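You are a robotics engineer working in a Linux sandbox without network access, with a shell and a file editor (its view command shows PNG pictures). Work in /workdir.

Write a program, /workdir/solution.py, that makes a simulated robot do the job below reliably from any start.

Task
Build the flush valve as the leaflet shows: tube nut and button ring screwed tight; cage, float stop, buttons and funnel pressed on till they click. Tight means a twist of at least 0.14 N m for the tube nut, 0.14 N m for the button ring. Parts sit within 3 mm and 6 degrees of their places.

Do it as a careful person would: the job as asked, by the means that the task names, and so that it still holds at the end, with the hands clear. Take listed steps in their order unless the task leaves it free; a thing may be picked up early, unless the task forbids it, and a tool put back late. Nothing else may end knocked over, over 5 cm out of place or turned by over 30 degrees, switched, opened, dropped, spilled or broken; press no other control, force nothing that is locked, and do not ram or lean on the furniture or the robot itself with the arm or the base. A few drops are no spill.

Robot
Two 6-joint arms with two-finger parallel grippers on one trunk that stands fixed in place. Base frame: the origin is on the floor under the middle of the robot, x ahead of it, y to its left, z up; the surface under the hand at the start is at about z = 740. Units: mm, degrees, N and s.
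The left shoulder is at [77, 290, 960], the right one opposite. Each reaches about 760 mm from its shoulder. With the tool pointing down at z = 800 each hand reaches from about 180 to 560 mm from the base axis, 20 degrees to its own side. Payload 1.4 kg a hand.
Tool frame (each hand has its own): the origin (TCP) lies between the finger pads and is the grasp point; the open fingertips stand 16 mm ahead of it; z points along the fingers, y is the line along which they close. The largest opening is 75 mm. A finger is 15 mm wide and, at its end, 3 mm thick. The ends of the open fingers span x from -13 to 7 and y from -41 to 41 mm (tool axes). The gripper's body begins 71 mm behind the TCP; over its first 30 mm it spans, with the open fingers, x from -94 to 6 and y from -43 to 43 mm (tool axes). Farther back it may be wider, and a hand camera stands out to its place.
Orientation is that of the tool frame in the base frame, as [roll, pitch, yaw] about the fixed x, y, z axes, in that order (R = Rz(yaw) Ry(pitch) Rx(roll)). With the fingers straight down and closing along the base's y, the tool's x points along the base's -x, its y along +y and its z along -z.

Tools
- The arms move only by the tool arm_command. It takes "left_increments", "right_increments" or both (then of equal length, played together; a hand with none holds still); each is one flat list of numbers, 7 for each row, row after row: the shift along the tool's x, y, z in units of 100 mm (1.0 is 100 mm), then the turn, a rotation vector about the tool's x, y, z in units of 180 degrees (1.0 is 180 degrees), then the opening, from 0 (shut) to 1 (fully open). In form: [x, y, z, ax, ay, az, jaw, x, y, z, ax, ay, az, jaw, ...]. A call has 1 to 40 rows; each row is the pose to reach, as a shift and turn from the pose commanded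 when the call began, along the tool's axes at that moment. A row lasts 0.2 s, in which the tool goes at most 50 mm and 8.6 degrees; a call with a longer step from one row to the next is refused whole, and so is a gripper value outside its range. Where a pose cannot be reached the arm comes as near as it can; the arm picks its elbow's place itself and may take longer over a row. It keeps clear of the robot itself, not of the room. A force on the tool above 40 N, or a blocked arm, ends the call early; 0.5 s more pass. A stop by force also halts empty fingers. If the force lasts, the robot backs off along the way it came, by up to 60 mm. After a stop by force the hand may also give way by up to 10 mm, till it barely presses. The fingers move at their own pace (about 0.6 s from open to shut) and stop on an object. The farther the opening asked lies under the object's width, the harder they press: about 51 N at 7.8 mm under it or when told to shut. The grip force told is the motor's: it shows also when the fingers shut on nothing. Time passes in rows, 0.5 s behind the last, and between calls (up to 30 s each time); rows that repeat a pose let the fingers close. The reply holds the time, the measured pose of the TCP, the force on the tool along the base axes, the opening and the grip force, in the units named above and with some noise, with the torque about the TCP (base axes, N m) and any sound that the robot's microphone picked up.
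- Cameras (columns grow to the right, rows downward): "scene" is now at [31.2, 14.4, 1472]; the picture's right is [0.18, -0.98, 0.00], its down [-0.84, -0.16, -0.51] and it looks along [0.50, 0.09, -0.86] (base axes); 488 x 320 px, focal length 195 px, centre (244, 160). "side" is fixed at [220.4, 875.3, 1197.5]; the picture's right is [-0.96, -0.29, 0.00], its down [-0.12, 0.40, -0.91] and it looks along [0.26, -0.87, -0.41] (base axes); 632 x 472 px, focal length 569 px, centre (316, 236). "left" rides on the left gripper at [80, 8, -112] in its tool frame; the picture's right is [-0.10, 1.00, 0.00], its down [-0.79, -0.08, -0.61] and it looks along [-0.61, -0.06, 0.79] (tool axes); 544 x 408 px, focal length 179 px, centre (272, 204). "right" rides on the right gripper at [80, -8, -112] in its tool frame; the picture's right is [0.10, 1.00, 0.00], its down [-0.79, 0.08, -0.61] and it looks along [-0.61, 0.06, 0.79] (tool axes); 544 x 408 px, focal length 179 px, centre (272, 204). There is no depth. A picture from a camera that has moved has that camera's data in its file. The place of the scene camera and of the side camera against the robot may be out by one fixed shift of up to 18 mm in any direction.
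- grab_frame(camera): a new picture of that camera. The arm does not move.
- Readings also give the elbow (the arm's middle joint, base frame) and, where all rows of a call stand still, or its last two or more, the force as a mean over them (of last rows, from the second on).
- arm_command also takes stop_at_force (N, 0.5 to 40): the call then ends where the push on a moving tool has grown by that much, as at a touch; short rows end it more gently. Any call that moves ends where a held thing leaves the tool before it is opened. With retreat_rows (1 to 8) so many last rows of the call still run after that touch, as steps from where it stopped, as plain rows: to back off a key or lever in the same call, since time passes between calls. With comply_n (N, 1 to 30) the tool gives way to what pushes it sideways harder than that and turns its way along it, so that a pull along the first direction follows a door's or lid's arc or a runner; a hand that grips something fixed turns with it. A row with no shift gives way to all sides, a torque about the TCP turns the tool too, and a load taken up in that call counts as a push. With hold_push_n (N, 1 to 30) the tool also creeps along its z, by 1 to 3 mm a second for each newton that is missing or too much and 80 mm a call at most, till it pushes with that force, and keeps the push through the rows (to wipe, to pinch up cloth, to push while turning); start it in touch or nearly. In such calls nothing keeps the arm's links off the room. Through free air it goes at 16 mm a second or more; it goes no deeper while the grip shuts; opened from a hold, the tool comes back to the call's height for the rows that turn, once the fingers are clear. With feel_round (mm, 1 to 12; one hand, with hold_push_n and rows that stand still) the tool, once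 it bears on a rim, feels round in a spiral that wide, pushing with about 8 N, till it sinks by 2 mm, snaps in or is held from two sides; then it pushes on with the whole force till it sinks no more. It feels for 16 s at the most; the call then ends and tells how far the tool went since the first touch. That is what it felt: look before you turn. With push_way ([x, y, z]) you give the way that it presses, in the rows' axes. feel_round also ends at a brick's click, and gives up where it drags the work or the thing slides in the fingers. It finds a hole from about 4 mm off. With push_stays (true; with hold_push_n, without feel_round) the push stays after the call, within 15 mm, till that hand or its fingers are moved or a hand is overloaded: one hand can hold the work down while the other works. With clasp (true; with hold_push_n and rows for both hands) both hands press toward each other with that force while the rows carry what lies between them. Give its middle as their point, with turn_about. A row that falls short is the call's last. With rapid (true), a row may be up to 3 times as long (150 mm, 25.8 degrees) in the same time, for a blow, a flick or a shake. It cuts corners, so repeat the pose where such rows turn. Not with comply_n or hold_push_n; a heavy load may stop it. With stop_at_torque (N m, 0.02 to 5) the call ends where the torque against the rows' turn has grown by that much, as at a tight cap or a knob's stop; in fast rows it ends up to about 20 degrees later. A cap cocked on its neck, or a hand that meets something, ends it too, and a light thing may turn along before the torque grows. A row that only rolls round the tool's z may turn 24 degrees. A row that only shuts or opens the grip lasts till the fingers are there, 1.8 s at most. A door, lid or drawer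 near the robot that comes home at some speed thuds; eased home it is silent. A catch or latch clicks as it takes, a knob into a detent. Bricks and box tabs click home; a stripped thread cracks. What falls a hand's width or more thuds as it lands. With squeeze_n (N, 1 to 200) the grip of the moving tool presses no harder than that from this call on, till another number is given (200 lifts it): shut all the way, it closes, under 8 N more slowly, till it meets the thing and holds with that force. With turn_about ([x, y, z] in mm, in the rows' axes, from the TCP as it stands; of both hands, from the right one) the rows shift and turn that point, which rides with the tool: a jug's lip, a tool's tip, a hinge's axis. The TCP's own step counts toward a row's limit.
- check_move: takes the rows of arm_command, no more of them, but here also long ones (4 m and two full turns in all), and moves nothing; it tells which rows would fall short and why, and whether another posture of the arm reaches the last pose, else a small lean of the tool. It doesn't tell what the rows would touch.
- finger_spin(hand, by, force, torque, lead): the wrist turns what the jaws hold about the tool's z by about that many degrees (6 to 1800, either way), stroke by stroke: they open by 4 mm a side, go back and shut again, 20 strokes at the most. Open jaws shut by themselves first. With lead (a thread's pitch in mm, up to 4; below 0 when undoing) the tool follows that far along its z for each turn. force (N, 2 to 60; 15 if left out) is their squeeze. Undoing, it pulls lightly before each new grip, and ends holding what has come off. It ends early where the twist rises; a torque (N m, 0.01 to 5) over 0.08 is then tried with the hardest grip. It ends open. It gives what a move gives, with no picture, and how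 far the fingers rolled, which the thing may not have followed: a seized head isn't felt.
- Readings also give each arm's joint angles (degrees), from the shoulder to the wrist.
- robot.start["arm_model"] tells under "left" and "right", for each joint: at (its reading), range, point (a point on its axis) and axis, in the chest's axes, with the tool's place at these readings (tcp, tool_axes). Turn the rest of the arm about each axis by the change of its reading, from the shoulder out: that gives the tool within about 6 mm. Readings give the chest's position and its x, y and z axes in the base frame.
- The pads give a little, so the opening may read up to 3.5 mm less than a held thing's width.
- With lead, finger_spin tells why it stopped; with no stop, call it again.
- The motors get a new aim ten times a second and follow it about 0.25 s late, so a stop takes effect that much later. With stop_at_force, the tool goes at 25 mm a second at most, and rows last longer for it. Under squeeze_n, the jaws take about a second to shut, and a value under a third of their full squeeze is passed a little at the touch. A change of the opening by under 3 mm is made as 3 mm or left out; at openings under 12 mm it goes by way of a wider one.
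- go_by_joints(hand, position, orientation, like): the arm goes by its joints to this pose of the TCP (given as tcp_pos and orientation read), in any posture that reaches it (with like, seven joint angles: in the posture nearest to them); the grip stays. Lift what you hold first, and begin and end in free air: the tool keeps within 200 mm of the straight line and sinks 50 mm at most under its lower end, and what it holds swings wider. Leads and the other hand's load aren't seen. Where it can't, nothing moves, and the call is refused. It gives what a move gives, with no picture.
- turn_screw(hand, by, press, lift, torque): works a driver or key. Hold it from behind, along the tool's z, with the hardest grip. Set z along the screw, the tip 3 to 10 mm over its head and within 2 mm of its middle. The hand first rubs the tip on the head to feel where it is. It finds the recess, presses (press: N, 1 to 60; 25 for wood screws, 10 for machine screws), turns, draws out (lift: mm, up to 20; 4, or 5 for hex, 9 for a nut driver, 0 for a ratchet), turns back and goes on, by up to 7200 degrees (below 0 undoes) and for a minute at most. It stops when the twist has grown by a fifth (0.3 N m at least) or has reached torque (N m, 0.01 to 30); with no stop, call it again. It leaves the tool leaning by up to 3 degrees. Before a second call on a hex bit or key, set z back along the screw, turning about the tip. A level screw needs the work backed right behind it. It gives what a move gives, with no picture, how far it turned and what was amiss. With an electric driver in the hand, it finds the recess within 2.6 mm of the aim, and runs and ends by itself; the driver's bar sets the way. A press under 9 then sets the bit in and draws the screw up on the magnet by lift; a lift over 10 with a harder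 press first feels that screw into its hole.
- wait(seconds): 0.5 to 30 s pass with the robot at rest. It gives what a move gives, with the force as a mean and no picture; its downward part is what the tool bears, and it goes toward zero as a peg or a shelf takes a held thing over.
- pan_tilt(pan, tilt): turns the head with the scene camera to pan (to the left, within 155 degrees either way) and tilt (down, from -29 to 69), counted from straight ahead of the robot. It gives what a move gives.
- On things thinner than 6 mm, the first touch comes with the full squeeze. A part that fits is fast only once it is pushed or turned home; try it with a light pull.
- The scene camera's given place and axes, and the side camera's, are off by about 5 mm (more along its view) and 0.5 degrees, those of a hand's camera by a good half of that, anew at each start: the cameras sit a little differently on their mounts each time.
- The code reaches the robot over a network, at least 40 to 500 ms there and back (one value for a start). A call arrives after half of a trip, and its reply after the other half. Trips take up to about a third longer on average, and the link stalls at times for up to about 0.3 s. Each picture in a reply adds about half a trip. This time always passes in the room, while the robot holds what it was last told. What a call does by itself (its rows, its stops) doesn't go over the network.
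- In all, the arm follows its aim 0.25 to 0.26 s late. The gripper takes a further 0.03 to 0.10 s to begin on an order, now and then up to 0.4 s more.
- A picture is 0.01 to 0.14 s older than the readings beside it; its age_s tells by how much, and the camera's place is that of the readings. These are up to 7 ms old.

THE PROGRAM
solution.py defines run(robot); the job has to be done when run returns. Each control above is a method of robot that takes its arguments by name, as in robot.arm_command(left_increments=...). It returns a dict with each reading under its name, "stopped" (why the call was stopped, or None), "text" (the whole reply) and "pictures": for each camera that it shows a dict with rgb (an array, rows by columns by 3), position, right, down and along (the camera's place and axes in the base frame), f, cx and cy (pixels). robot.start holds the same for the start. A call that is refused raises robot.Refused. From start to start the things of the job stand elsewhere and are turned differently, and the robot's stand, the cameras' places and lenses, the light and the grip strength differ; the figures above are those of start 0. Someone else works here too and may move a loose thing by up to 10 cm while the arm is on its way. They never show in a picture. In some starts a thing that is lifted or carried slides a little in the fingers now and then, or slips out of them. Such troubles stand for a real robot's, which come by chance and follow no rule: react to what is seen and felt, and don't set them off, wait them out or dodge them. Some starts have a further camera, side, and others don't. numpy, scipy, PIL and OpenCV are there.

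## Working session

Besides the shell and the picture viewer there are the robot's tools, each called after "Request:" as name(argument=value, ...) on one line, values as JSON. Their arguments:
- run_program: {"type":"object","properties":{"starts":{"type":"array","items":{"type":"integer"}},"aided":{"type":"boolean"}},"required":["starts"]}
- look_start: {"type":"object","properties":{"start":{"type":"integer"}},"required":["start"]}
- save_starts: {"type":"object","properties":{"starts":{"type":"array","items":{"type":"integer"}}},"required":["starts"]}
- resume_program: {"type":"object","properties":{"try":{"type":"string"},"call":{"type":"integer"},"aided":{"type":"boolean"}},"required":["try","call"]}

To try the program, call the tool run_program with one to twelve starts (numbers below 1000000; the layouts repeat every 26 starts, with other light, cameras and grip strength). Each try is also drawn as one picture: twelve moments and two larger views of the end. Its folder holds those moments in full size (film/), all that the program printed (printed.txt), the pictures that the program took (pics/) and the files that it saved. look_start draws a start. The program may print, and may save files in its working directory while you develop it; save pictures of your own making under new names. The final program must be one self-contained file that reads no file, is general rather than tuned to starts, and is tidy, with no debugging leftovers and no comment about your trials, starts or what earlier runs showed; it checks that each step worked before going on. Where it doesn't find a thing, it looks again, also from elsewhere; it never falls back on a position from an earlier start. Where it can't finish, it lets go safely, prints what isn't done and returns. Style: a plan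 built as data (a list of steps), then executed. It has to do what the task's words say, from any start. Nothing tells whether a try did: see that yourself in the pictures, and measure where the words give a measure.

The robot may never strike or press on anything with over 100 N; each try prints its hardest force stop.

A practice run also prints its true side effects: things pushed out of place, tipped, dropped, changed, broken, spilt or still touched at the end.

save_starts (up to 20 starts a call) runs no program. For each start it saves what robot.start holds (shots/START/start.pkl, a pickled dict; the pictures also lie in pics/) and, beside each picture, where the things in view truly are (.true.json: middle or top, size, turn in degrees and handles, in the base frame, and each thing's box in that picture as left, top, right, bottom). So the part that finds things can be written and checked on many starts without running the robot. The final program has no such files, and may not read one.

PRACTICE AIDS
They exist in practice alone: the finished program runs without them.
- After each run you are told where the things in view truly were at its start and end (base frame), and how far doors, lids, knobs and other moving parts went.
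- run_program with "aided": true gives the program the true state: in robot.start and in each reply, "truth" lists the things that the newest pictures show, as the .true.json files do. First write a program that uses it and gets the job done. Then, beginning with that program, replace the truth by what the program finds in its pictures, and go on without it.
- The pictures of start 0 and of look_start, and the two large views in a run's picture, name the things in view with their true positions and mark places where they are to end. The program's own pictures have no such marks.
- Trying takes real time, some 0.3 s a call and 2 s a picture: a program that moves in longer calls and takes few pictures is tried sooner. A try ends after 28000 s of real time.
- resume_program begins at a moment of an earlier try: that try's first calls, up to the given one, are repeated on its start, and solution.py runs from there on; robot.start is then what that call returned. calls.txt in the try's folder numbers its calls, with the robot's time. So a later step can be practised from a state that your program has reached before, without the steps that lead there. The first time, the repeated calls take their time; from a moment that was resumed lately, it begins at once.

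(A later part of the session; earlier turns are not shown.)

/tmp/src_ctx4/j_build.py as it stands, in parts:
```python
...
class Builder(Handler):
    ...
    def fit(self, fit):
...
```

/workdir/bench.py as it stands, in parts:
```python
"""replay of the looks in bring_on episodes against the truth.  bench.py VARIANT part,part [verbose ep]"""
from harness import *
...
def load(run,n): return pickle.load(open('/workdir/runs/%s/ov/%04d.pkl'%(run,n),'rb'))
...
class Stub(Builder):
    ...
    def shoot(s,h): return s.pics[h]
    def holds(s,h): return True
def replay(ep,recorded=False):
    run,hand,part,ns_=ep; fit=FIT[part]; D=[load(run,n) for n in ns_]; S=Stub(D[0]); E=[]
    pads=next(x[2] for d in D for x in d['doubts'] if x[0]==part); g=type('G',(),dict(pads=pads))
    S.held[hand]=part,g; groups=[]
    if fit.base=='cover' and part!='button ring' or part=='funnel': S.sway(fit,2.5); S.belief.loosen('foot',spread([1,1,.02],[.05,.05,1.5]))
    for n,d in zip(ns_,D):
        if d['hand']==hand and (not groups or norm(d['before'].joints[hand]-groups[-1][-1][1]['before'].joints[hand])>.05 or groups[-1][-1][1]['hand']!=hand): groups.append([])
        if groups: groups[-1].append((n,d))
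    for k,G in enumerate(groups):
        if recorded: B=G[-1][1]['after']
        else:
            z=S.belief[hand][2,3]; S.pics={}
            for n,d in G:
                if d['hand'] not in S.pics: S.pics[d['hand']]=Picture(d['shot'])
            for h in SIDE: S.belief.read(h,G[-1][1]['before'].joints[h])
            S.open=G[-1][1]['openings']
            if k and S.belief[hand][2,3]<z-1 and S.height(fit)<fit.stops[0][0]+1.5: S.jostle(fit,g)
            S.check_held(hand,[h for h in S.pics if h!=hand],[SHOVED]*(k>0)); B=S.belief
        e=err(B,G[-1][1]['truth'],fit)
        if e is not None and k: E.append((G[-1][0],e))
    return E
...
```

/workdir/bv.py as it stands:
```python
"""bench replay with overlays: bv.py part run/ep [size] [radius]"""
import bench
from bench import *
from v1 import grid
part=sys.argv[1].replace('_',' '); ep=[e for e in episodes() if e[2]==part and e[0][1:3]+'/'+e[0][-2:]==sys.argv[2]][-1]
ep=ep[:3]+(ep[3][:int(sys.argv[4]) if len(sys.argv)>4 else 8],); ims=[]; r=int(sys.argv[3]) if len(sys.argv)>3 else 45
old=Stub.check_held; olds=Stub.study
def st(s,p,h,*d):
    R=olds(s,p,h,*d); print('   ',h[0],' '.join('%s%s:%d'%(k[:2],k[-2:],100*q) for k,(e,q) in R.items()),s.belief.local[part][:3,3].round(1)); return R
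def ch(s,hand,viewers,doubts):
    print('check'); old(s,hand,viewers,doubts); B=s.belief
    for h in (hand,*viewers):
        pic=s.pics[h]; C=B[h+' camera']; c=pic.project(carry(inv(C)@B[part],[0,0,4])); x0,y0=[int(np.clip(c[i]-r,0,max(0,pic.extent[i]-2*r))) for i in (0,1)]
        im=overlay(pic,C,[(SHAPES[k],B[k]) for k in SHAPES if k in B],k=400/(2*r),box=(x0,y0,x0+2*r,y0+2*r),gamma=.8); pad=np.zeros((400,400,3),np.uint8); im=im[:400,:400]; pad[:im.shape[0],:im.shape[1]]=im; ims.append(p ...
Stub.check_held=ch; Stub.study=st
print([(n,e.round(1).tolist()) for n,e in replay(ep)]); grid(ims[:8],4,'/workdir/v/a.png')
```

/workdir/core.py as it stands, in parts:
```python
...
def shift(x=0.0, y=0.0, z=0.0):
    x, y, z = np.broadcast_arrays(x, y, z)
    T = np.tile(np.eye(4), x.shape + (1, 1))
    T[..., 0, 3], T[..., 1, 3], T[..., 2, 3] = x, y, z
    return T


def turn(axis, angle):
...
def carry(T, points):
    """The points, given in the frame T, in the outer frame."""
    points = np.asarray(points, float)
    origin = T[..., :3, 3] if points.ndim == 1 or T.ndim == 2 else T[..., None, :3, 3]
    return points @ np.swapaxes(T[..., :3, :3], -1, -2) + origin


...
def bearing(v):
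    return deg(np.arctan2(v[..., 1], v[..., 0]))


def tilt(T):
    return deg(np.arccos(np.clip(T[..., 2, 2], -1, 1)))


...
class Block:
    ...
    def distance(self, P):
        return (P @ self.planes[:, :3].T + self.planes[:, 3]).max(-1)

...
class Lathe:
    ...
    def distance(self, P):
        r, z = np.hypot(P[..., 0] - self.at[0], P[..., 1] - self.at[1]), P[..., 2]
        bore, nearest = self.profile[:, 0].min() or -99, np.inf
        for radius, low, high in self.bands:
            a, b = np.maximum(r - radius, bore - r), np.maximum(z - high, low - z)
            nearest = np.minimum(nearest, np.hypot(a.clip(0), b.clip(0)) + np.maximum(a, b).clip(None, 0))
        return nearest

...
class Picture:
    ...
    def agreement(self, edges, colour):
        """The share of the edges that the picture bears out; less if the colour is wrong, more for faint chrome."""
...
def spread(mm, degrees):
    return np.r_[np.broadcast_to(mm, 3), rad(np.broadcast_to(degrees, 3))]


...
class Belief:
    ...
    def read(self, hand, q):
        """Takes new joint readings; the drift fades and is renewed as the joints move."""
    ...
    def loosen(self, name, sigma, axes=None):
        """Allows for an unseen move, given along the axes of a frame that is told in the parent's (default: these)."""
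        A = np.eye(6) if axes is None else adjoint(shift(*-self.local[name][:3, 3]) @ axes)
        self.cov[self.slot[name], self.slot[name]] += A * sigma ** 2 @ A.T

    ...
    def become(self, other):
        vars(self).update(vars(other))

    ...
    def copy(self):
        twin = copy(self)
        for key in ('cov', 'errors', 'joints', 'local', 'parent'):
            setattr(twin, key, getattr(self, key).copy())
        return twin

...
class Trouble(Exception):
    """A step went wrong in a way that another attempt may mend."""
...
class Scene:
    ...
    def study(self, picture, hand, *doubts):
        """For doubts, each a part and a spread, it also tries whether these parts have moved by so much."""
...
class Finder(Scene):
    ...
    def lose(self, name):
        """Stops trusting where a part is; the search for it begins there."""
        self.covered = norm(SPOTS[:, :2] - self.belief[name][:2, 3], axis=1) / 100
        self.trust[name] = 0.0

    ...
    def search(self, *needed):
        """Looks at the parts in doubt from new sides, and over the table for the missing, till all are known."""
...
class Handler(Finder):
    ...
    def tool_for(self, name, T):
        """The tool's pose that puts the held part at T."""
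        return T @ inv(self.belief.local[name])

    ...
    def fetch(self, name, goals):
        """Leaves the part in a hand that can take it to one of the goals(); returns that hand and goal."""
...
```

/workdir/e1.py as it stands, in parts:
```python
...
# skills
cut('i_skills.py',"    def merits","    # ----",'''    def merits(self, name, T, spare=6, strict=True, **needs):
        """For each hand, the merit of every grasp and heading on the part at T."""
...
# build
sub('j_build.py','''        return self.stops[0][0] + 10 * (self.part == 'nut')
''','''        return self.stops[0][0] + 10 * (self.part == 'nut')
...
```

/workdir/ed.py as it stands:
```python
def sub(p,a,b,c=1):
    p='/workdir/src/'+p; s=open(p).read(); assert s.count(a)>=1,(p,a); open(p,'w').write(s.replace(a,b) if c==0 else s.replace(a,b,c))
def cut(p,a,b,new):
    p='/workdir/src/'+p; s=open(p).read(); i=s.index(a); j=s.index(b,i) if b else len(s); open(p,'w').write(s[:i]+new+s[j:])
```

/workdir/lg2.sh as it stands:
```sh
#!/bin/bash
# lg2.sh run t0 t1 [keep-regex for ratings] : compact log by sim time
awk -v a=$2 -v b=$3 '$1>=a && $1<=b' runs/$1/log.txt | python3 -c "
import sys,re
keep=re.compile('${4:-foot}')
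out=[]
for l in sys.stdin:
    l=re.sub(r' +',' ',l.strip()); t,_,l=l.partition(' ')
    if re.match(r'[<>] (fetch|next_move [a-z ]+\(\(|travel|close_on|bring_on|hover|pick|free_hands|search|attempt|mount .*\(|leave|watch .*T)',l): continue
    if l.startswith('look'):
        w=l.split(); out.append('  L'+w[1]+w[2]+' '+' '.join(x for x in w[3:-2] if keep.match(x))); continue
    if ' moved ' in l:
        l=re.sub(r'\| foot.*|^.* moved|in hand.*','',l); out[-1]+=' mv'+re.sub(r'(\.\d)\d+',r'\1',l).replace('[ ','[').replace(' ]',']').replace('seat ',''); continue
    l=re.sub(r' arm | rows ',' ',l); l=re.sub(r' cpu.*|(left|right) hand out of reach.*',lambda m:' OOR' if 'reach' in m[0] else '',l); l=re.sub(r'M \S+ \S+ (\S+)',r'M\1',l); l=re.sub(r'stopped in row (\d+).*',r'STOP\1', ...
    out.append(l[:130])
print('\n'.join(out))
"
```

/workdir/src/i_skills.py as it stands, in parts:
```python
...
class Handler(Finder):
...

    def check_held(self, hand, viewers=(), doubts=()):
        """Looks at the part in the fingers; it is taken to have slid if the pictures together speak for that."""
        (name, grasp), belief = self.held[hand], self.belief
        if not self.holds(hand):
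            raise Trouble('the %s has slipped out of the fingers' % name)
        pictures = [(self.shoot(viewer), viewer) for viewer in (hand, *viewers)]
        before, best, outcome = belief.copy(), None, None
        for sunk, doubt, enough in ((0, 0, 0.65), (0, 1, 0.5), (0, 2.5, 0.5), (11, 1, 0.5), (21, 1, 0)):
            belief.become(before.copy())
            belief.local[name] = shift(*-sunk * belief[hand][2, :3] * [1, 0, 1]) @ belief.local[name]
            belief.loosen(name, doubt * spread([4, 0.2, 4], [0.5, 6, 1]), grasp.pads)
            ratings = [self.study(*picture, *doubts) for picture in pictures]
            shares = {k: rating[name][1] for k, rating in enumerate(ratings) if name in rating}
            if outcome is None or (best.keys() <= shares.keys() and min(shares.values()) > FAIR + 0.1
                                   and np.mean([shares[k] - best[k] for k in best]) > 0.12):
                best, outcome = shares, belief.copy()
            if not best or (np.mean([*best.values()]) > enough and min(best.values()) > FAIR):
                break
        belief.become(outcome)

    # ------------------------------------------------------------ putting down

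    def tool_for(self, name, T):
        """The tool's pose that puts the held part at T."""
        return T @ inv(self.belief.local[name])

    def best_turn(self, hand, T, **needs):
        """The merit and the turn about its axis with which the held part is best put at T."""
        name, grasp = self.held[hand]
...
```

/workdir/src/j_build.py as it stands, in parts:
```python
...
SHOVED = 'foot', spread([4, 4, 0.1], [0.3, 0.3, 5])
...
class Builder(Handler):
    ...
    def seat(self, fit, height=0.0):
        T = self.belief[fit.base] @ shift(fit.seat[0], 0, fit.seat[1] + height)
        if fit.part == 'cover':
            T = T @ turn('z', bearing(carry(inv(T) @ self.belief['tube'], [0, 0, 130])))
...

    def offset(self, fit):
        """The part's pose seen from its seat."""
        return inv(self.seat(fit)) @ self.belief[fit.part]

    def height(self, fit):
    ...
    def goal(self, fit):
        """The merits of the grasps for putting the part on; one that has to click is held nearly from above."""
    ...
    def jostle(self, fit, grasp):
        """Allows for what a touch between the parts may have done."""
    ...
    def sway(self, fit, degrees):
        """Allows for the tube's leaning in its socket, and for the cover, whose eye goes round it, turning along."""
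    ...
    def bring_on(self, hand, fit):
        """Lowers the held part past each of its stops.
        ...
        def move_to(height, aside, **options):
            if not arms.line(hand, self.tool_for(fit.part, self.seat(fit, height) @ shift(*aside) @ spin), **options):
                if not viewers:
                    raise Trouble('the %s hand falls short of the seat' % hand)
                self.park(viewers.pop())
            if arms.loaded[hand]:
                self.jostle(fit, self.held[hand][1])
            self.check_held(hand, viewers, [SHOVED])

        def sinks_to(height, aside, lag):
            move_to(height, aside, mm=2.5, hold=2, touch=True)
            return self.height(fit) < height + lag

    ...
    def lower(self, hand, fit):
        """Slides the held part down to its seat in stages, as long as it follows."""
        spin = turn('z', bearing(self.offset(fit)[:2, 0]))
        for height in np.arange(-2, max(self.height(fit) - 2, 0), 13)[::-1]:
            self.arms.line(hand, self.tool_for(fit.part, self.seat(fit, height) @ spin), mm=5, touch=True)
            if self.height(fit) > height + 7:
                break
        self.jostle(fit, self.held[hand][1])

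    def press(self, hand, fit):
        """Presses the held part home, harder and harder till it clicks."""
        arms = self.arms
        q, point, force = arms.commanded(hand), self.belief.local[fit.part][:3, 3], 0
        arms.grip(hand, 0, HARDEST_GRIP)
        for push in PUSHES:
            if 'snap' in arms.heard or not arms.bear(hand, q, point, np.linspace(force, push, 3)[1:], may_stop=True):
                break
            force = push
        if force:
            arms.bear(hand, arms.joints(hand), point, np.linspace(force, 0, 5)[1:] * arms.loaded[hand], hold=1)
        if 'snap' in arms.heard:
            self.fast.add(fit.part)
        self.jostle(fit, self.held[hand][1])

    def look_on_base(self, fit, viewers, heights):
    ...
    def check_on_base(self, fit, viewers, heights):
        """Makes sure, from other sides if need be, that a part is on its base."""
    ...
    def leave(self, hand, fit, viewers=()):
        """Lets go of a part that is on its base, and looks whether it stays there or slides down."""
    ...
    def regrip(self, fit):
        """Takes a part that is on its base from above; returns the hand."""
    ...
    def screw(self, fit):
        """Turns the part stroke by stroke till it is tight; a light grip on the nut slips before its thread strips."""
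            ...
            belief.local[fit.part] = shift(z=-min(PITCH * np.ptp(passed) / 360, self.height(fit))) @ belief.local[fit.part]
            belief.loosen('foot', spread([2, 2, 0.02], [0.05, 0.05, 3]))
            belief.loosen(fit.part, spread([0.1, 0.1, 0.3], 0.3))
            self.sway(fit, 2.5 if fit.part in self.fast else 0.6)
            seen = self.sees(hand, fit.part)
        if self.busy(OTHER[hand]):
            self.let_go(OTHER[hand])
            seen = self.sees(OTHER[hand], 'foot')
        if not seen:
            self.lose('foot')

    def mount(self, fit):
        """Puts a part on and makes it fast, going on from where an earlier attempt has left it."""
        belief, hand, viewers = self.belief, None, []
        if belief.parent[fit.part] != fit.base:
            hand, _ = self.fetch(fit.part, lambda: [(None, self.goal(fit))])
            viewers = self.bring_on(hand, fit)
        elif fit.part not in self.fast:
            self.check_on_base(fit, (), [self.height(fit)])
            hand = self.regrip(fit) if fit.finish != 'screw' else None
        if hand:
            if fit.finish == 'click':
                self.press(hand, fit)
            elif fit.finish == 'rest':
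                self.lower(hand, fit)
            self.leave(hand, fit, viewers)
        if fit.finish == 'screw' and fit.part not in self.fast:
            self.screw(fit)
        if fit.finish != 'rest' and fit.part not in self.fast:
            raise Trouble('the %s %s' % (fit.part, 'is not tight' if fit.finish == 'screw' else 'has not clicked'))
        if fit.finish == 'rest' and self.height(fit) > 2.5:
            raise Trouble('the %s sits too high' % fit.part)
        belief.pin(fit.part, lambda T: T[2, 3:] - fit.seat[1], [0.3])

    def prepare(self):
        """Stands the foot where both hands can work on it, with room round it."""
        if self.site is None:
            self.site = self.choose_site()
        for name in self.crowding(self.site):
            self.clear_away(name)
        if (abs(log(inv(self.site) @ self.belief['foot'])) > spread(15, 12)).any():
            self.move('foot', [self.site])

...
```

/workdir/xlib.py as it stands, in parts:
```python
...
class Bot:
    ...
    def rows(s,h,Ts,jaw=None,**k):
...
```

View /workdir/v/a.png

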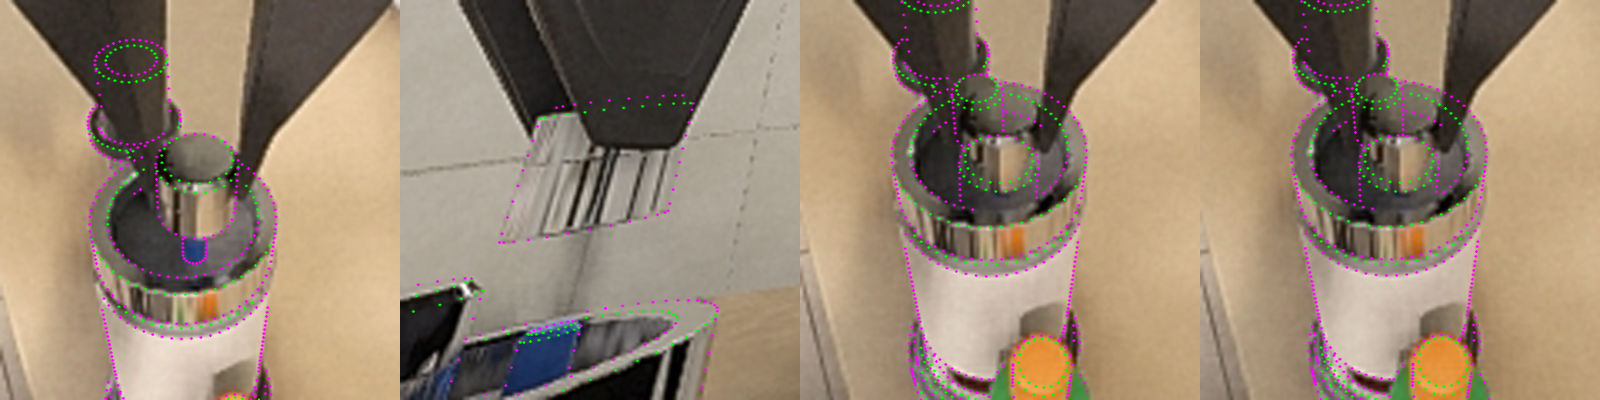

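```bash
cd /workdir && python3 - <<'E'
from ed import *
cut('i_skills.py','    def check_held(','    # ------------------------------------------------------------ putting down','''    def between_pads(self, hand):
        """Whether the fingers reach the held part where it is believed to be."""
        name, grasp = self.held[hand]
        pad = np.array([(PAD_X, grasp.width / 2, z) for z in (0, 5, 10, 15)])
        return SHAPES[name].distance(carry(inv(self.belief.local[name]), pad)).min() < 3

    def check_held(self, hand, viewers=(), doubts=()):
        """Looks at the part in the fingers; it is taken to have slid if the pictures together speak for that."""
        (name, grasp), belief = self.held[hand], self.belief
        if not self.holds(hand):
            raise Trouble('the %s has slipped out of the fingers' % name)
        pictures = [(self.shoot(viewer), viewer) for viewer in (hand, *viewers)]
        before, best, outcome = belief.copy(), None, None
        for sunk, doubt, enough in ((0, 0, 0.65), (0, 1, 0.5), (0, 2.5, 0.5), (11, 1, 0.5), (21, 1, 0)):
            belief.become(before.copy())
            belief.local[name] = shift(*-sunk * belief[hand][2, :3] * [1, 0, 1]) @ belief.local[name]
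            belief.loosen(name, doubt * spread([4, 0.2, 4], [0.5, 6, 1]), grasp.pads)
            ratings = {picture: self.study(picture, viewer, *doubts).get(name) for picture, viewer in pictures}
            shares = {picture: picture.agreement(rating[0], COLOUR[name]) for picture, rating in ratings.items() if rating}
            if outcome is None or (best.keys() <= shares.keys() and min(shares.values()) > FAIR + 0.1
                                   and np.mean([shares[k] - best[k] for k in best]) > 0.12 and self.between_pads(hand)):
                best, outcome = shares, belief.copy()
            if not best or (np.mean([*best.values()]) > enough and min(best.values()) > FAIR):
                break
        belief.become(outcome)

''')
s=open('bench.py').read()
s=s.replace("g=type('G',(),dict(pads=pads))","g=type('G',(),dict(pads=pads,width=GRIPS[part][0][1]))")
open('bench.py','w').write(s)
E
python3 -c "import dv"; python3 bv.py large_button 29/52 60 12;  time python3 bench.py new all
```

```text
check
    r foot:66 cage:89 siat:88 flop:87 coer:67 bung:94 laon:80 blem:80 [ 3.6  0.1 25.9]
    l coer:74 bung:93 laon:64 smon:74 blem:82 [ 3.2  0.1 26.7]
check
    r foot:73 cage:79 siat:80 flop:81 coer:72 bung:86 laon:0 [ 3.2  0.1 26.7]
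    r foot:73 cage:79 siat:80 flop:81 coer:72 bung:86 laon:0 [ 3.2  0.1 26.7]
check
    r foot:72 cage:79 siat:78 flop:82 coer:76 bung:88 laon:0 [ 3.2  0.1 26.7]
    l coer:79 bung:91 laon:88 smon:91 blem:87 [ 3.1  0.1 26.9]
check
    r foot:67 cage:85 siat:79 flop:88 coer:65 bung:95 laon:87 smon:86 blem:80 [ 3.1  0.  26.8]
    l coer:70 bung:98 laon:57 smon:71 blem:89 [ 3.2  0.  26.7]
check
    r foot:68 cage:85 siat:81 flop:89 coer:68 bung:83 laon:0 blem:100 [ 3.2  0.  26.7]
    l coer:68 bung:93 laon:58 smon:74 blem:75 [ 3.2  0.  26.7]
    r foot:68 cage:85 siat:80 flop:88 coer:64 bung:83 laon:44 blem:0 [13.8 -0.  32.7]
    l coer:75 bung:100 laon:0 smon:85 [13.8 -0.  32.7]
check
    r foot:68 cage:89 siat:85 flop:89 coer:73 bung:95 laon:89 smon:0 [ 3.1  0.1 26.6]
    l bung:83 laon:26 smon:87 [ 3.1  0.1 26.6]
    r foot:67 cage:89 siat:85 flop:89 coer:73 bung:95 laon:88 smon:0 [ 3.7  0.1 25.4]
    l bung:83 smon:87 [ 3.7  0.1 25.4]
    r foot:67 cage:89 siat:85 flop:89 coer:74 bung:95 laon:91 smon:0 [ 3.7  0.2 25.4]
    l bung:82 smon:87 [ 3.7  0.2 25.4]
    r foot:67 cage:89 siat:85 flop:89 coer:73 bung:95 laon:86 smon:0 blem:0 [-1.5  0.2 31.5]
    l bung:86 laon:0 smon:87 [-1.5  0.2 31.5]
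    r foot:68 cage:89 siat:87 flop:90 coer:63 bung:91 smon:0 blem:15 [ 7.2  0.  47.3]
    l coer:15 bung:80 smon:87 blem:0 [ 7.2  0.  47.3]
[(1410, [0.5, -0.3, 0.9]), (1413, [0.6, -0.1, 0.3]), (1417, [0.6, 0.0, -0.3]), (1421, [1.2, 0.0, 0.0]), (1425, [0.7, 0.1, -0.1])]
Still running in the background as job /tmp/bash_jobs.1000/cb1421b22189 (pid 14315).
```

```bash
cd /workdir && python3 - <<'E'
from ed import *
sub('j_build.py','''    def offset(self, fit):''','''    def aim(self, fit, height):
        """Where to take the held part; once it is on the tube, which has play in its socket, it stands that upright."""
        T = self.seat(fit, height)
        if fit.base == 'tube' and self.height(fit) < fit.stops[0][0] - 3:
            return shift(*self.belief['tube'][:3, 3]) @ shift(z=fit.seat[1] + height) @ turn('z', bearing(T[:2, 0]))
        return T

    def offset(self, fit):''')
sub('j_build.py',"self.tool_for(fit.part, self.seat(fit, height) @ shift(*aside) @ spin)","self.tool_for(fit.part, self.aim(fit, height) @ shift(*aside) @ spin)")
sub('j_build.py','''self.tool_for(fit.part, self.seat(fit, height) @ spin), mm=5, touch=True)
            if self.height(fit) > height + 7:
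                break
''','''self.tool_for(fit.part, self.aim(fit, height) @ spin), mm=5, touch=True)
            if self.height(fit) > height + 7:
                break
        if fit.base == 'tube':
            self.sway(fit, 3)
            self.belief.pin('tube', lambda T: T[:2, 2], [0.01, 0.01])
''')
cut('j_build.py','    def mount(self, fit):','    def prepare(self):','''    def askew(self, fit):
        """Whether the part has been pressed on a tube that leans."""
        return fit.base == 'tube' and fit.finish == 'click' and tilt(self.belief['tube']) > 1.2

    def mount(self, fit):
        """Puts a part on and makes it fast, going on from where an earlier attempt has left it."""
        belief, hand, viewers = self.belief, None, []
        if belief.parent[fit.part] != fit.base:
            hand, _ = self.fetch(fit.part, lambda: [(None, self.goal(fit))])
            viewers = self.bring_on(hand, fit)
        elif fit.part not in self.fast or self.askew(fit):
            self.check_on_base(fit, (), [self.height(fit)])
            hand = self.regrip(fit) if fit.finish != 'screw' else None
        if hand:
            if fit.finish == 'rest' or fit.finish == 'click' and fit.base == 'tube':
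                self.lower(hand, fit)
            if fit.finish == 'click' and fit.part not in self.fast:
                self.press(hand, fit, viewers)
            self.leave(hand, fit, viewers)
        if fit.finish == 'screw' and fit.part not in self.fast:
            self.screw(fit)
        if fit.finish == 'rest' and self.height(fit) > 2.5:
            raise Trouble('the %s sits too high' % fit.part)
        if self.askew(fit):
            raise Trouble('the tube leans')
        belief.pin(fit.part, lambda T: T[2, 3:] - fit.seat[1], [0.3])

''')
sub('j_build.py',"    def press(self, hand, fit):","    def press(self, hand, fit, viewers):")
sub('j_build.py','''        if 'snap' in arms.heard:
            self.fast.add(fit.part)
        self.jostle(fit, self.held[hand][1])
''','''        self.jostle(fit, self.held[hand][1])
        if 'snap' not in arms.heard:
            self.check_held(hand, viewers, [SHOVED])
            raise Trouble('the %s has not clicked' % fit.part)
        self.fast.add(fit.part)
''')
sub('j_build.py','''        if not seen:
            self.lose('foot')
''','''        if not seen:
            self.lose('foot')
        if fit.part not in self.fast:
            raise Trouble('the %s is not tight' % fit.part)
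''')
E
./lg2.sh 032_start56 640 668 'seal' | cut -c1-150; echo; ./lg2.sh 032_start73 615 648 'seal' | cut -c1-150;  grep -h "squeeze_n': 200} .*jaw 1[0-9]\." runs/032_start*/log.txt | awk '$1>450 && $1<800' | head -0
```

```text
#456 l 1 {sq: 200} 316.3 -172.9 762.9 F -0 1 1 M0.00 jaw 16.5 0.9
#457 l 4 317.1 -172.7 791.3 F 1 -1 -1 M0.01 jaw 16.5 0.9
  Ll#459 seal:54 mv [-0.6 0.1 -0.6] 
#460 l 14 322.1 58.6 854.7 F -0 1 0 M0.02 jaw 16.5 0.4
#461 r 23 217.2 -14.5 900.3 F -1 -0 0 M0.00 jaw 24.0 0.0
< watch (right)
  Ll#463 seal:52 mv [1. -0.2 -0.3] off [0.1 -1.5 67.5] tilt [-0.5 0.7] 
  Lr#465 seal:56 mv [0.7 0.1 -1.4] off [0.1 -1.9 66.1] tilt [0. 1.6] 
#466 l 3 320.8 58.2 848.2 F -1 1 0 M0.02 jaw 16.5 0.4
  Ll#469 seal:40 mv [-4.6 0.2 -0.4] off [0.2 4.1 58.9] tilt [-0.2 -3.] 
  Lr#471 seal:0 mv [0. 0. -0.] off [0.2 4.1 58.9] tilt [-0.3 -3.] 
#472 l 2 322.4 59.8 846.3 F 1 -1 -0 M0.03 jaw 16.2 0.1
#473 l 1 {sq: 2.5} 322.5 59.7 846.5 F -1 1 -1 M0.00 jaw 0.0 23.8
PRINT Trouble: the seal has slipped out of the fingers
#474 l 1 {sq: 200} 322.5 59.7 846.6 F 0 0 -1 M0.02 jaw 15.9 0.0
#475 l 1 {sq: 2.5} 322.6 59.6 846.6 F 0 1 -1 M-0.05 jaw 0.0 0.1
#476 l 3 322.5 60.0 846.8 F -1 1 -0 M-0.01 jaw 0.0 0.1

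#430 l 7 336.9 113.8 930.4 F -0 0 -0 M0.02 jaw 50.0 0.0
#431 l 1 {sq: 200} 336.9 113.7 930.0 F -0 1 -1 M-0.03 jaw 30.9 0.0
#432 l 11 415.0 225.5 785.9 F -3 -1 0 M-0.01 jaw 30.9 0.1
  Ll#434 seal:87 mv [0. -0.1 -0.] 
#435 l 4 414.7 228.1 762.2 F 0 -1 1 M0.00 jaw 30.9 0.1
  Ll#436 seal:88 mv [-0. -0. 0.] 
#437 l 2 416.3 225.6 762.3 F 0 0 0 M-0.01 jaw 30.9 0.1
  Ll#439 seal:76 mv [-0. 0.1 -0.] 
#440 l 2 414.6 224.8 761.4 F 1 1 -1 M-0.03 jaw 30.9 0.1
  Ll#442 seal:82 mv [0. 0. 0.] 
#443 l 1 {sq: 200} 414.6 224.5 761.6 F -0 0 0 M0.03 jaw 16.2 1.5
#444 l 4 415.8 224.1 791.6 F 0 0 -1 M-0.03 jaw 16.3 1.7
  Ll#446 seal:48 mv [-0.2 -0.8 -0.2] 
> park right
#447 r 3 333.8 5.4 875.6 F 2 1 -2 M0.00 jaw 24.1 0.1
#448 r 16 219.1 -467.5 1001.5 F -0 1 -2 M-0.08 jaw 24.1 0.1
#449 l 17 343.6 46.8 847.5 F -9 6 -0 M0.00 jaw 16.0 0.0
#450 r 23 219.1 -27.8 918.2 F 4 1 -0 M-0.06 jaw 24.1 0.1
< watch (right)
#451 l 1 {sq: 2.5} 344.1 47.3 845.2 F 1 -1 -0 M0.01 jaw 0.0 32.5
PRINT Trouble: the seal has slipped out of the fingers
#452 l 1 {sq: 200} 344.0 47.1 845.5 F -3 2 -1 M0.05 jaw 16.0 0.1
#453 l 1 {sq: 2.5} 345.0 46.3 847.3 F -1 0 -1 M-0.01 jaw 0.0 31.2
```

```bash
cd /workdir && cat /tmp/bash_jobs.1000/cb1421b22189/stdout | tail -15 | cut -c1-200; python3 - <<'E'
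import glob,re
for f in sorted(glob.glob('/workdir/runs/0[23][0289]_start*/log.txt')):
    on=False; out=[]; hand=None
    for l in open(f):
        m=re.search(r'> pick (\w)\w+ seal (G\S+ \S+)',l)
        if m: on=True; hand=m[1]; out.append('|'+m[2]); last=None
        if re.search(r'> (leave|mount piston)|Trouble',l):
            if on: out.append('TROUBLE' if 'Trouble' in l else 'ok')
            on=False
        m=re.search(r'arm (\w) rows.* jaw (\S+) (\S+)',l)
        if on and m and m[1]==hand and float(m[2])<22:
            s='%s/%s'%(m[2],m[3])
            out.append(('sq:' if "2.5}" in l else '')+s)
    if out: print(f[14:25],' '.join(out)[:330])
E
```

```text
[(1410, [0.5, -0.3, 0.9]), (1413, [0.6, -0.1, 0.3]), (1417, [0.6, 0.0, -0.3]), (1421, [1.2, 0.0, 0.0]), (1425, [0.7, 0.1, -0.1])]
tube         n  94 xy [ 0.9  7.7 81.9] z [0.2 0.6 6.6] bad 23.4% 30/67:3/3 32/75:19/19
nut          n 204 xy [  0.7   1.4 352.4] z [ 0.3  1.  77.9] bad 6.9% 29/53:1/8 29/54:4/8 30/62:1/11 30/67:7/7 30/69:1/17
seal         n  72 xy [0.7 1.2 1.5] z [0.3 0.5 0.8] bad 2.8% 30/68:1/5 32/56:1/1
piston       n  79 xy [0.7 1.1 1.4] z [0.3 0.5 0.7] bad 0.0% 
ring float   n  67 xy [0.6 1.1 1.2] z [0.3 0.7 0.9] bad 0.0% 
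cage         n 127 xy [0.6 1.2 1.5] z [0.3 0.6 0.8] bad 0.8% 30/62:1/7
side float   n  67 xy [0.6 1.1 1.2] z [0.3 0.7 0.8] bad 0.0% 
float stop   n  51 xy [0.7 1.2 1.4] z [0.3 0.5 0.6] bad 0.0% 
cover        n 112 xy [0.7 1.2 1.3] z [0.3 0.6 1. ] bad 0.0% 
button ring  n  60 xy [0.6 1.2 1.4] z [0.3 0.9 1.1] bad 0.0% 
small button n 146 xy [0.6 1.2 1.6] z [0.4 1.3 2.2] bad 2.1% 30/69:2/2 32/73:1/4
large button n 106 xy [0.6 1.2 2.5] z [0.4 1.  1.5] bad 7.5% 30/62:1/4 30/65:7/7
funnel       n  84 xy [1.3 3.  5.9] z [0.3 0.7 0.9] bad 22.6% 29/52:1/8 29/57:2/8 29/58:3/4 29/61:3/8 30/62:4/9 30/68:1/5 32/56:1/9 32/70:1/4 32/73:1/4 32/75:2/4
cpu 1324
022_start11 |G(h10 l-15) TROUBLE |G(h10 l-15) TROUBLE |G(h10 l-15) TROUBLE |G(h10 l-20) TROUBLE |G(h10 l-20) TROUBLE
022_start24 |G(h10 l0) sq:13.9/18 14.1/7 14.1/7 14.1/6 14.1/6 14.1/7 9.2/38 9.2/39 9.2/38 9.2/38 9.2/38 9.2/38 18.3/0 18.3/0 18.3/0 18.3/0 18.3/0 ok |G(h10 l-15) TROUBLE |G(h10 l-15) sq:17.8/6 17.8/6 17.8/6 17.8/6 17.8/6 17.8/6 17.8/6 17.8/6 17.8/6 17.8/6 17.8/6 17.8/6 17.8/6 17.8/6 17.8/7 17.8/6 17.8/6 17.8/7 17.8/6 17.8/6 17.8/6 17.8/6 17
022_start25 |G(h10 l25) sq:17.4/7 17.4/7 17.4/6 17.4/7 17.4/7 17.4/7 17.4/7 17.4/7 ok
022_start7/ |G(h10 l-15) sq:14.1/6 14.1/6 14.1/6 14.1/6 14.1/6 14.1/6 15.1/4 14.1/7 14.1/6 14.1/6 15.0/3 14.9/3 14.0/6 14.0/6 15.6/4 14.0/7 14.0/6 14.0/6 17.0/7 17.3/7 ok
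029_start52 |G(h10 l0) 17.9/7.1 17.9/8.4 17.9/7.9 17.9/7.5 17.9/7.6 17.9/8.3 21.9/0.0 21.9/0.0 21.9/0.1 21.9/0.1 9.1/31.1 9.1/31.6 9.1/31.6 9.1/32.1 9.1/31.2 9.1/31.5 18.2/0.0 18.2/0.0 18.2/0.0 18.2/0.0 18.2/0.1 ok |G(h10 l-30) 17.0/0.8 17.0/0.6 17.0/0.8 17.0/0.2 17.0/0.9 17.0/0.4 17.0/1.0 17.0/2.1 16.6/1.2 16.6/0.8 16.6/0.6 17.8/6.9 17.8/6
029_start53 |G(h10 l-15) 16.3/0.4 16.6/1.6 16.3/0.0 sq:0.0/27.0 TROUBLE
029_start54 |G(h10 l-15) 16.6/55.7 16.6/56.6 16.6/55.8 16.6/55.4 16.6/56.1 16.6/56.1 16.6/56.0 16.6/56.1 16.6/55.8 16.6/56.2 16.6/56.2 16.6/56.3 16.6/55.7 16.6/55.8 16.6/56.3 ok
029_start55 |G(h10 l-15) 17.9/11.0 17.9/11.1 17.9/11.5 17.9/11.2 17.9/11.6 17.9/11.3 17.9/11.0 17.9/11.6 17.9/10.8 17.9/10.7 17.9/11.1 ok
029_start57 |G(h10 l-30) 17.8/11.9 17.8/11.3 17.8/11.9 17.8/12.3 17.8/11.7 17.8/11.6 18.1/13.6 18.1/13.9 18.1/13.7 18.1/13.2 18.1/13.8 18.1/13.4 ok
029_start58 |G(h10 l-15) 17.1/0.7 17.1/0.4 17.1/1.1 17.1/0.6 17.1/1.9 16.5/50.1 16.5/50.3 16.5/50.4 16.5/50.4 16.5/50.5 16.5/49.5 ok
029_start61 |G(h10 l40) TROUBLE |G(h10 l45) 16.6/1.4 16.6/1.8 16.6/1.3 16.6/1.4 16.6/0.0 16.6/0.9 |G(h10 l-15) 17.0/0.9 17.0/1.3 17.0/1.1 17.0/0.6 17.0/1.5 17.0/0.4 18.2/8.0 18.2/8.1 18.2/8.3 18.2/8.1 18.2/7.8 18.2/8.0 ok
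030_start62 |G(h10 l-15) 18.0/13.3 18.0/12.9 18.0/12.8 18.0/13.8 18.0/13.3 18.0/12.9 18.0/13.2 18.0/12.7 18.0/13.3 18.0/12.8 ok
030_start63 |G(h10 l-15) 18.0/15.8 18.0/16.0 TROUBLE |G(h1.9 l-105) TROUBLE |G(h1.9 l-105) TROUBLE |G(h1.9 l-105) TROUBLE |G(h1.9 l-105) TROUBLE |G(h1.9 l-105) TROUBLE |G(h1.9 l-120) 0.0/42.3 0.0/42.1 TROUBLE
030_start65 |G(h10 l-15) 18.3/14.6 18.3/14.5 TROUBLE |G(h10 l-20) 18.0/13.9 18.0/13.7 18.0/13.8 18.0/13.4 18.0/13.8 18.0/13.6 18.0/14.2 18.0/13.9 18.0/13.0 18.0/14.1 ok
030_start67 |G(h10 l0) 17.4/14.8 17.4/14.7 TROUBLE
030_start68 |G(h10 l0) 18.0/20.9 18.0/20.9 18.0/21.6 18.0/21.2 18.0/20.9 18.0/20.6 TROUBLE |G(h10 l-15) 17.6/14.4 17.6/14.1 17.6/14.3 17.6/14.0 17.6/14.1 17.6/13.6 17.1/11.9 17.1/12.2 17.1/12.0 17.1/12.7 17.1/12.5 17.1/12.3 ok
030_start69 |G(h10 l-30) 17.8/10.8 17.8/11.4 TROUBLE |G(h10 l30) 17.8/12.0 17.8/12.1 17.8/11.9 17.8/11.6 18.1/14.1 18.1/14.2 18.1/14.3 18.1/14.9 18.1/14.2 18.1/13.9 ok
032_start56 |G(h10 l0) 17.8/13.4 17.8/14.1 17.8/13.4 17.8/14.3 17.8/13.5 17.8/13.7 ok |G(h10 l-15) 16.5/0.9 16.5/0.9 16.5/0.4 16.5/0.4 16.2/0.1 sq:0.0/23.8 TROUBLE
032_start70 |G(h10 l30) 16.0/1.1 16.0/1.1 16.0/1.1 16.0/1.1 16.0/0.7 17.2/6.7 17.2/7.3 17.2/7.0 17.2/7.0 17.2/6.8 17.2/7.0 ok
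032_start72 |G(h10 l-20) 17.2/7.0 17.2/6.7 17.2/6.9 17.2/6.6 17.2/6.7 17.2/6.7 18.0/16.1 18.0/16.3 18.0/16.1 18.0/16.1 18.0/15.9 18.0/16.0 ok
032_start73 |G(h10 l-15) 16.2/1.5 16.3/1.7 16.0/0.0 sq:0.0/32.5 TROUBLE |G(h10 l30) 17.9/14.9 17.9/14.4 17.9/15.0 17.9/15.4 17.9/15.1 18.0/15.4 18.0/15.5 18.0/16.1 18.0/15.5 17.9/15.8 17.9/15.3 ok
032_start75 |G(h10 l45) 16.0/1.0 16.3/1.9 16.0/1.0 16.0/1.2 16.0/0.3 16.0/0.3 |G(h10 l-15) 18.2/11.2 18.2/11.5 18.2/14.0 18.2/13.7 18.2/14.0 18.2/13.7 18.2/14.1 18.2/14.3 18.2/14.1 18.2/14.1 18.2/13.2 ok
032_start89 |G(h10 l-15) 17.9/15.6 17.9/15.8 17.9/15.2 17.9/15.8 17.9/16.0 17.9/15.8 17.9/16.4 17.9/15.8 17.9/16.2 17.9/16.0 17.9/15.5 ok
032_start90 |G(h10 l0) 18.0/11.0 18.0/11.7 18.0/11.5 18.0/11.9 18.0/11.7 18.0/11.6 |G(h10 l-15) 18.1/14.0 18.1/14.1 18.1/14.1 18.1/13.9 18.1/13.7 18.1/14.2 18.1/13.6 18.1/14.1 18.1/13.6 18.1/14.2 18.1/13.9 ok
```

```bash
cd /workdir && cat > t49.py <<'E'
from bench import *
rows=[]
for f in sorted(glob.glob('/workdir/runs/0[23][0289]_start*/log.txt')):
    run=f.split('/')[3]; on=False; look=None; got=None
    if run[:3]=='022': continue
    for l in open(f):
        m=re.search(r'> pick (\w+) seal G\((h10) l(\S+)\)',l)
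        if m: on=True; hand=m[1]; lean=m[3]; got=None
        if 'Trouble' in l: on=False
        m=re.search(r'  look . #(\d+)',l)
        if m and on:
            if got:
                d=load(run,int(m[1])); on=False; t=d['truth'].get('seal'); d0=load(run,look)
                if t:
                    T=d['after'][hand]; t0=d0['truth']['seal']; L=inv(d0['after'][hand])@d0['after']['seal']; hub=carry(inv(d0['after']['seal'])@d0['after'][hand],[PAD_X,0,16])
                    rows.append(((bearing(T[:2,1])-t['yaw'])%180,got,run,lean,t['tilt'],t['size'],hub.round(1)))
            look=int(m[1])
        m=re.search(r"arm (\w) rows 1 .*squeeze_n.* jaw (\S+) (\S+)",l)
        if on and m and float(m[2])<20: got=m[2],m[3]
for r in sorted(rows,key=lambda r:r[0]): print('%4.0f'%r[0],*r[1:])
E
python3 t49.py
```

```text
   0 ('16.0', '1.0') 032_start75 45 1 [47.0, 47.0, 14.0] [2.2 2.2 8. ]
   0 ('17.1', '0.7') 029_start58 -15 0 [47.0, 47.0, 14.0] [-0.2  1.7  6.2]
  23 ('18.1', '14.0') 032_start90 -15 0 [47.0, 47.0, 14.0] [-1.1  0.2  7.1]
  26 ('18.3', '14.6') 030_start65 -15 0 [47.0, 47.0, 14.0] [ 0.6 -0.   5.7]
  29 ('18.2', '11.2') 032_start75 -15 0 [47.0, 47.0, 14.0] [1.4 0.7 7. ]
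  43 ('16.6', '55.7') 029_start54 -15 0 [47.0, 47.0, 14.0] [1.  2.  8.1]
  59 ('18.0', '13.3') 030_start62 -15 0 [47.0, 47.0, 14.0] [-1.4  2.2  6.8]
  59 ('18.0', '13.9') 030_start65 -20 0 [47.0, 47.0, 14.0] [-0.5 -0.7  6. ]
  66 ('18.0', '20.9') 030_start68 0 1 [47.0, 47.0, 14.0] [-1.1 -0.1  4.5]
  68 ('17.8', '11.9') 029_start57 -30 0 [47.0, 47.0, 14.0] [-0.5  2.2  8.1]
  74 ('17.2', '7.0') 032_start72 -20 0 [47.0, 47.0, 14.0] [ 0.5 -1.1  7.5]
  78 ('17.0', '0.9') 029_start61 -15 0 [47.0, 47.0, 14.0] [-2.1  0.5  6.8]
  88 ('16.2', '1.5') 032_start73 -15 1 [47.0, 47.0, 14.0] [-1.4  0.5  5.4]
  92 ('16.6', '1.4') 029_start61 45 1 [47.0, 47.0, 14.0] [ 3.1 -0.9  8.8]
  92 ('16.0', '1.1') 032_start70 30 1 [47.0, 47.0, 14.0] [ 3.4 -0.3  9.6]
 110 ('17.9', '7.1') 029_start52 0 0 [47.0, 47.0, 14.0] [ 0.5 -0.2  5.5]
 111 ('17.8', '12.0') 030_start69 30 0 [47.0, 47.0, 14.0] [-2.1 -1.1  9.7]
 119 ('17.9', '14.9') 032_start73 30 0 [47.0, 47.0, 14.0] [-0.2 -1.9  9.2]
 122 ('18.0', '11.0') 032_start90 0 0 [47.0, 47.0, 14.0] [-0.1 -1.   5. ]
 126 ('17.9', '11.0') 029_start55 -15 0 [47.0, 47.0, 14.0] [1.  0.4 7. ]
 128 ('17.4', '14.8') 030_start67 0 0 [47.0, 47.0, 14.0] [-1.  -0.6  4.6]
 142 ('17.6', '14.4') 030_start68 -15 0 [47.0, 47.0, 14.0] [-0.2 -0.8  7.5]
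 144 ('17.8', '13.4') 032_start56 0 0 [47.0, 47.0, 14.0] [-0.7 -0.7  6. ]
 145 ('17.8', '10.8') 030_start69 -30 0 [47.0, 47.0, 14.0] [-0.4 -2.2  7.5]
 149 ('17.9', '15.6') 032_start89 -15 0 [47.0, 47.0, 14.0] [-0.8  1.8  5.8]
 149 ('18.0', '15.8') 030_start63 -15 0 [47.0, 47.0, 14.0] [-0.   0.8  6.4]
 170 ('17.0', '0.8') 029_start52 -30 0 [47.0, 47.0, 14.0] [ 0.5 -0.9  7.3]
 173 ('16.5', '0.9') 032_start56 -15 0 [47.0, 47.0, 14.0] [ 0.5 -0.2  6.1]
 179 ('16.3', '0.4') 029_start53 -15 0 [47.0, 47.0, 14.0] [-0.6  0.4  7. ]
```

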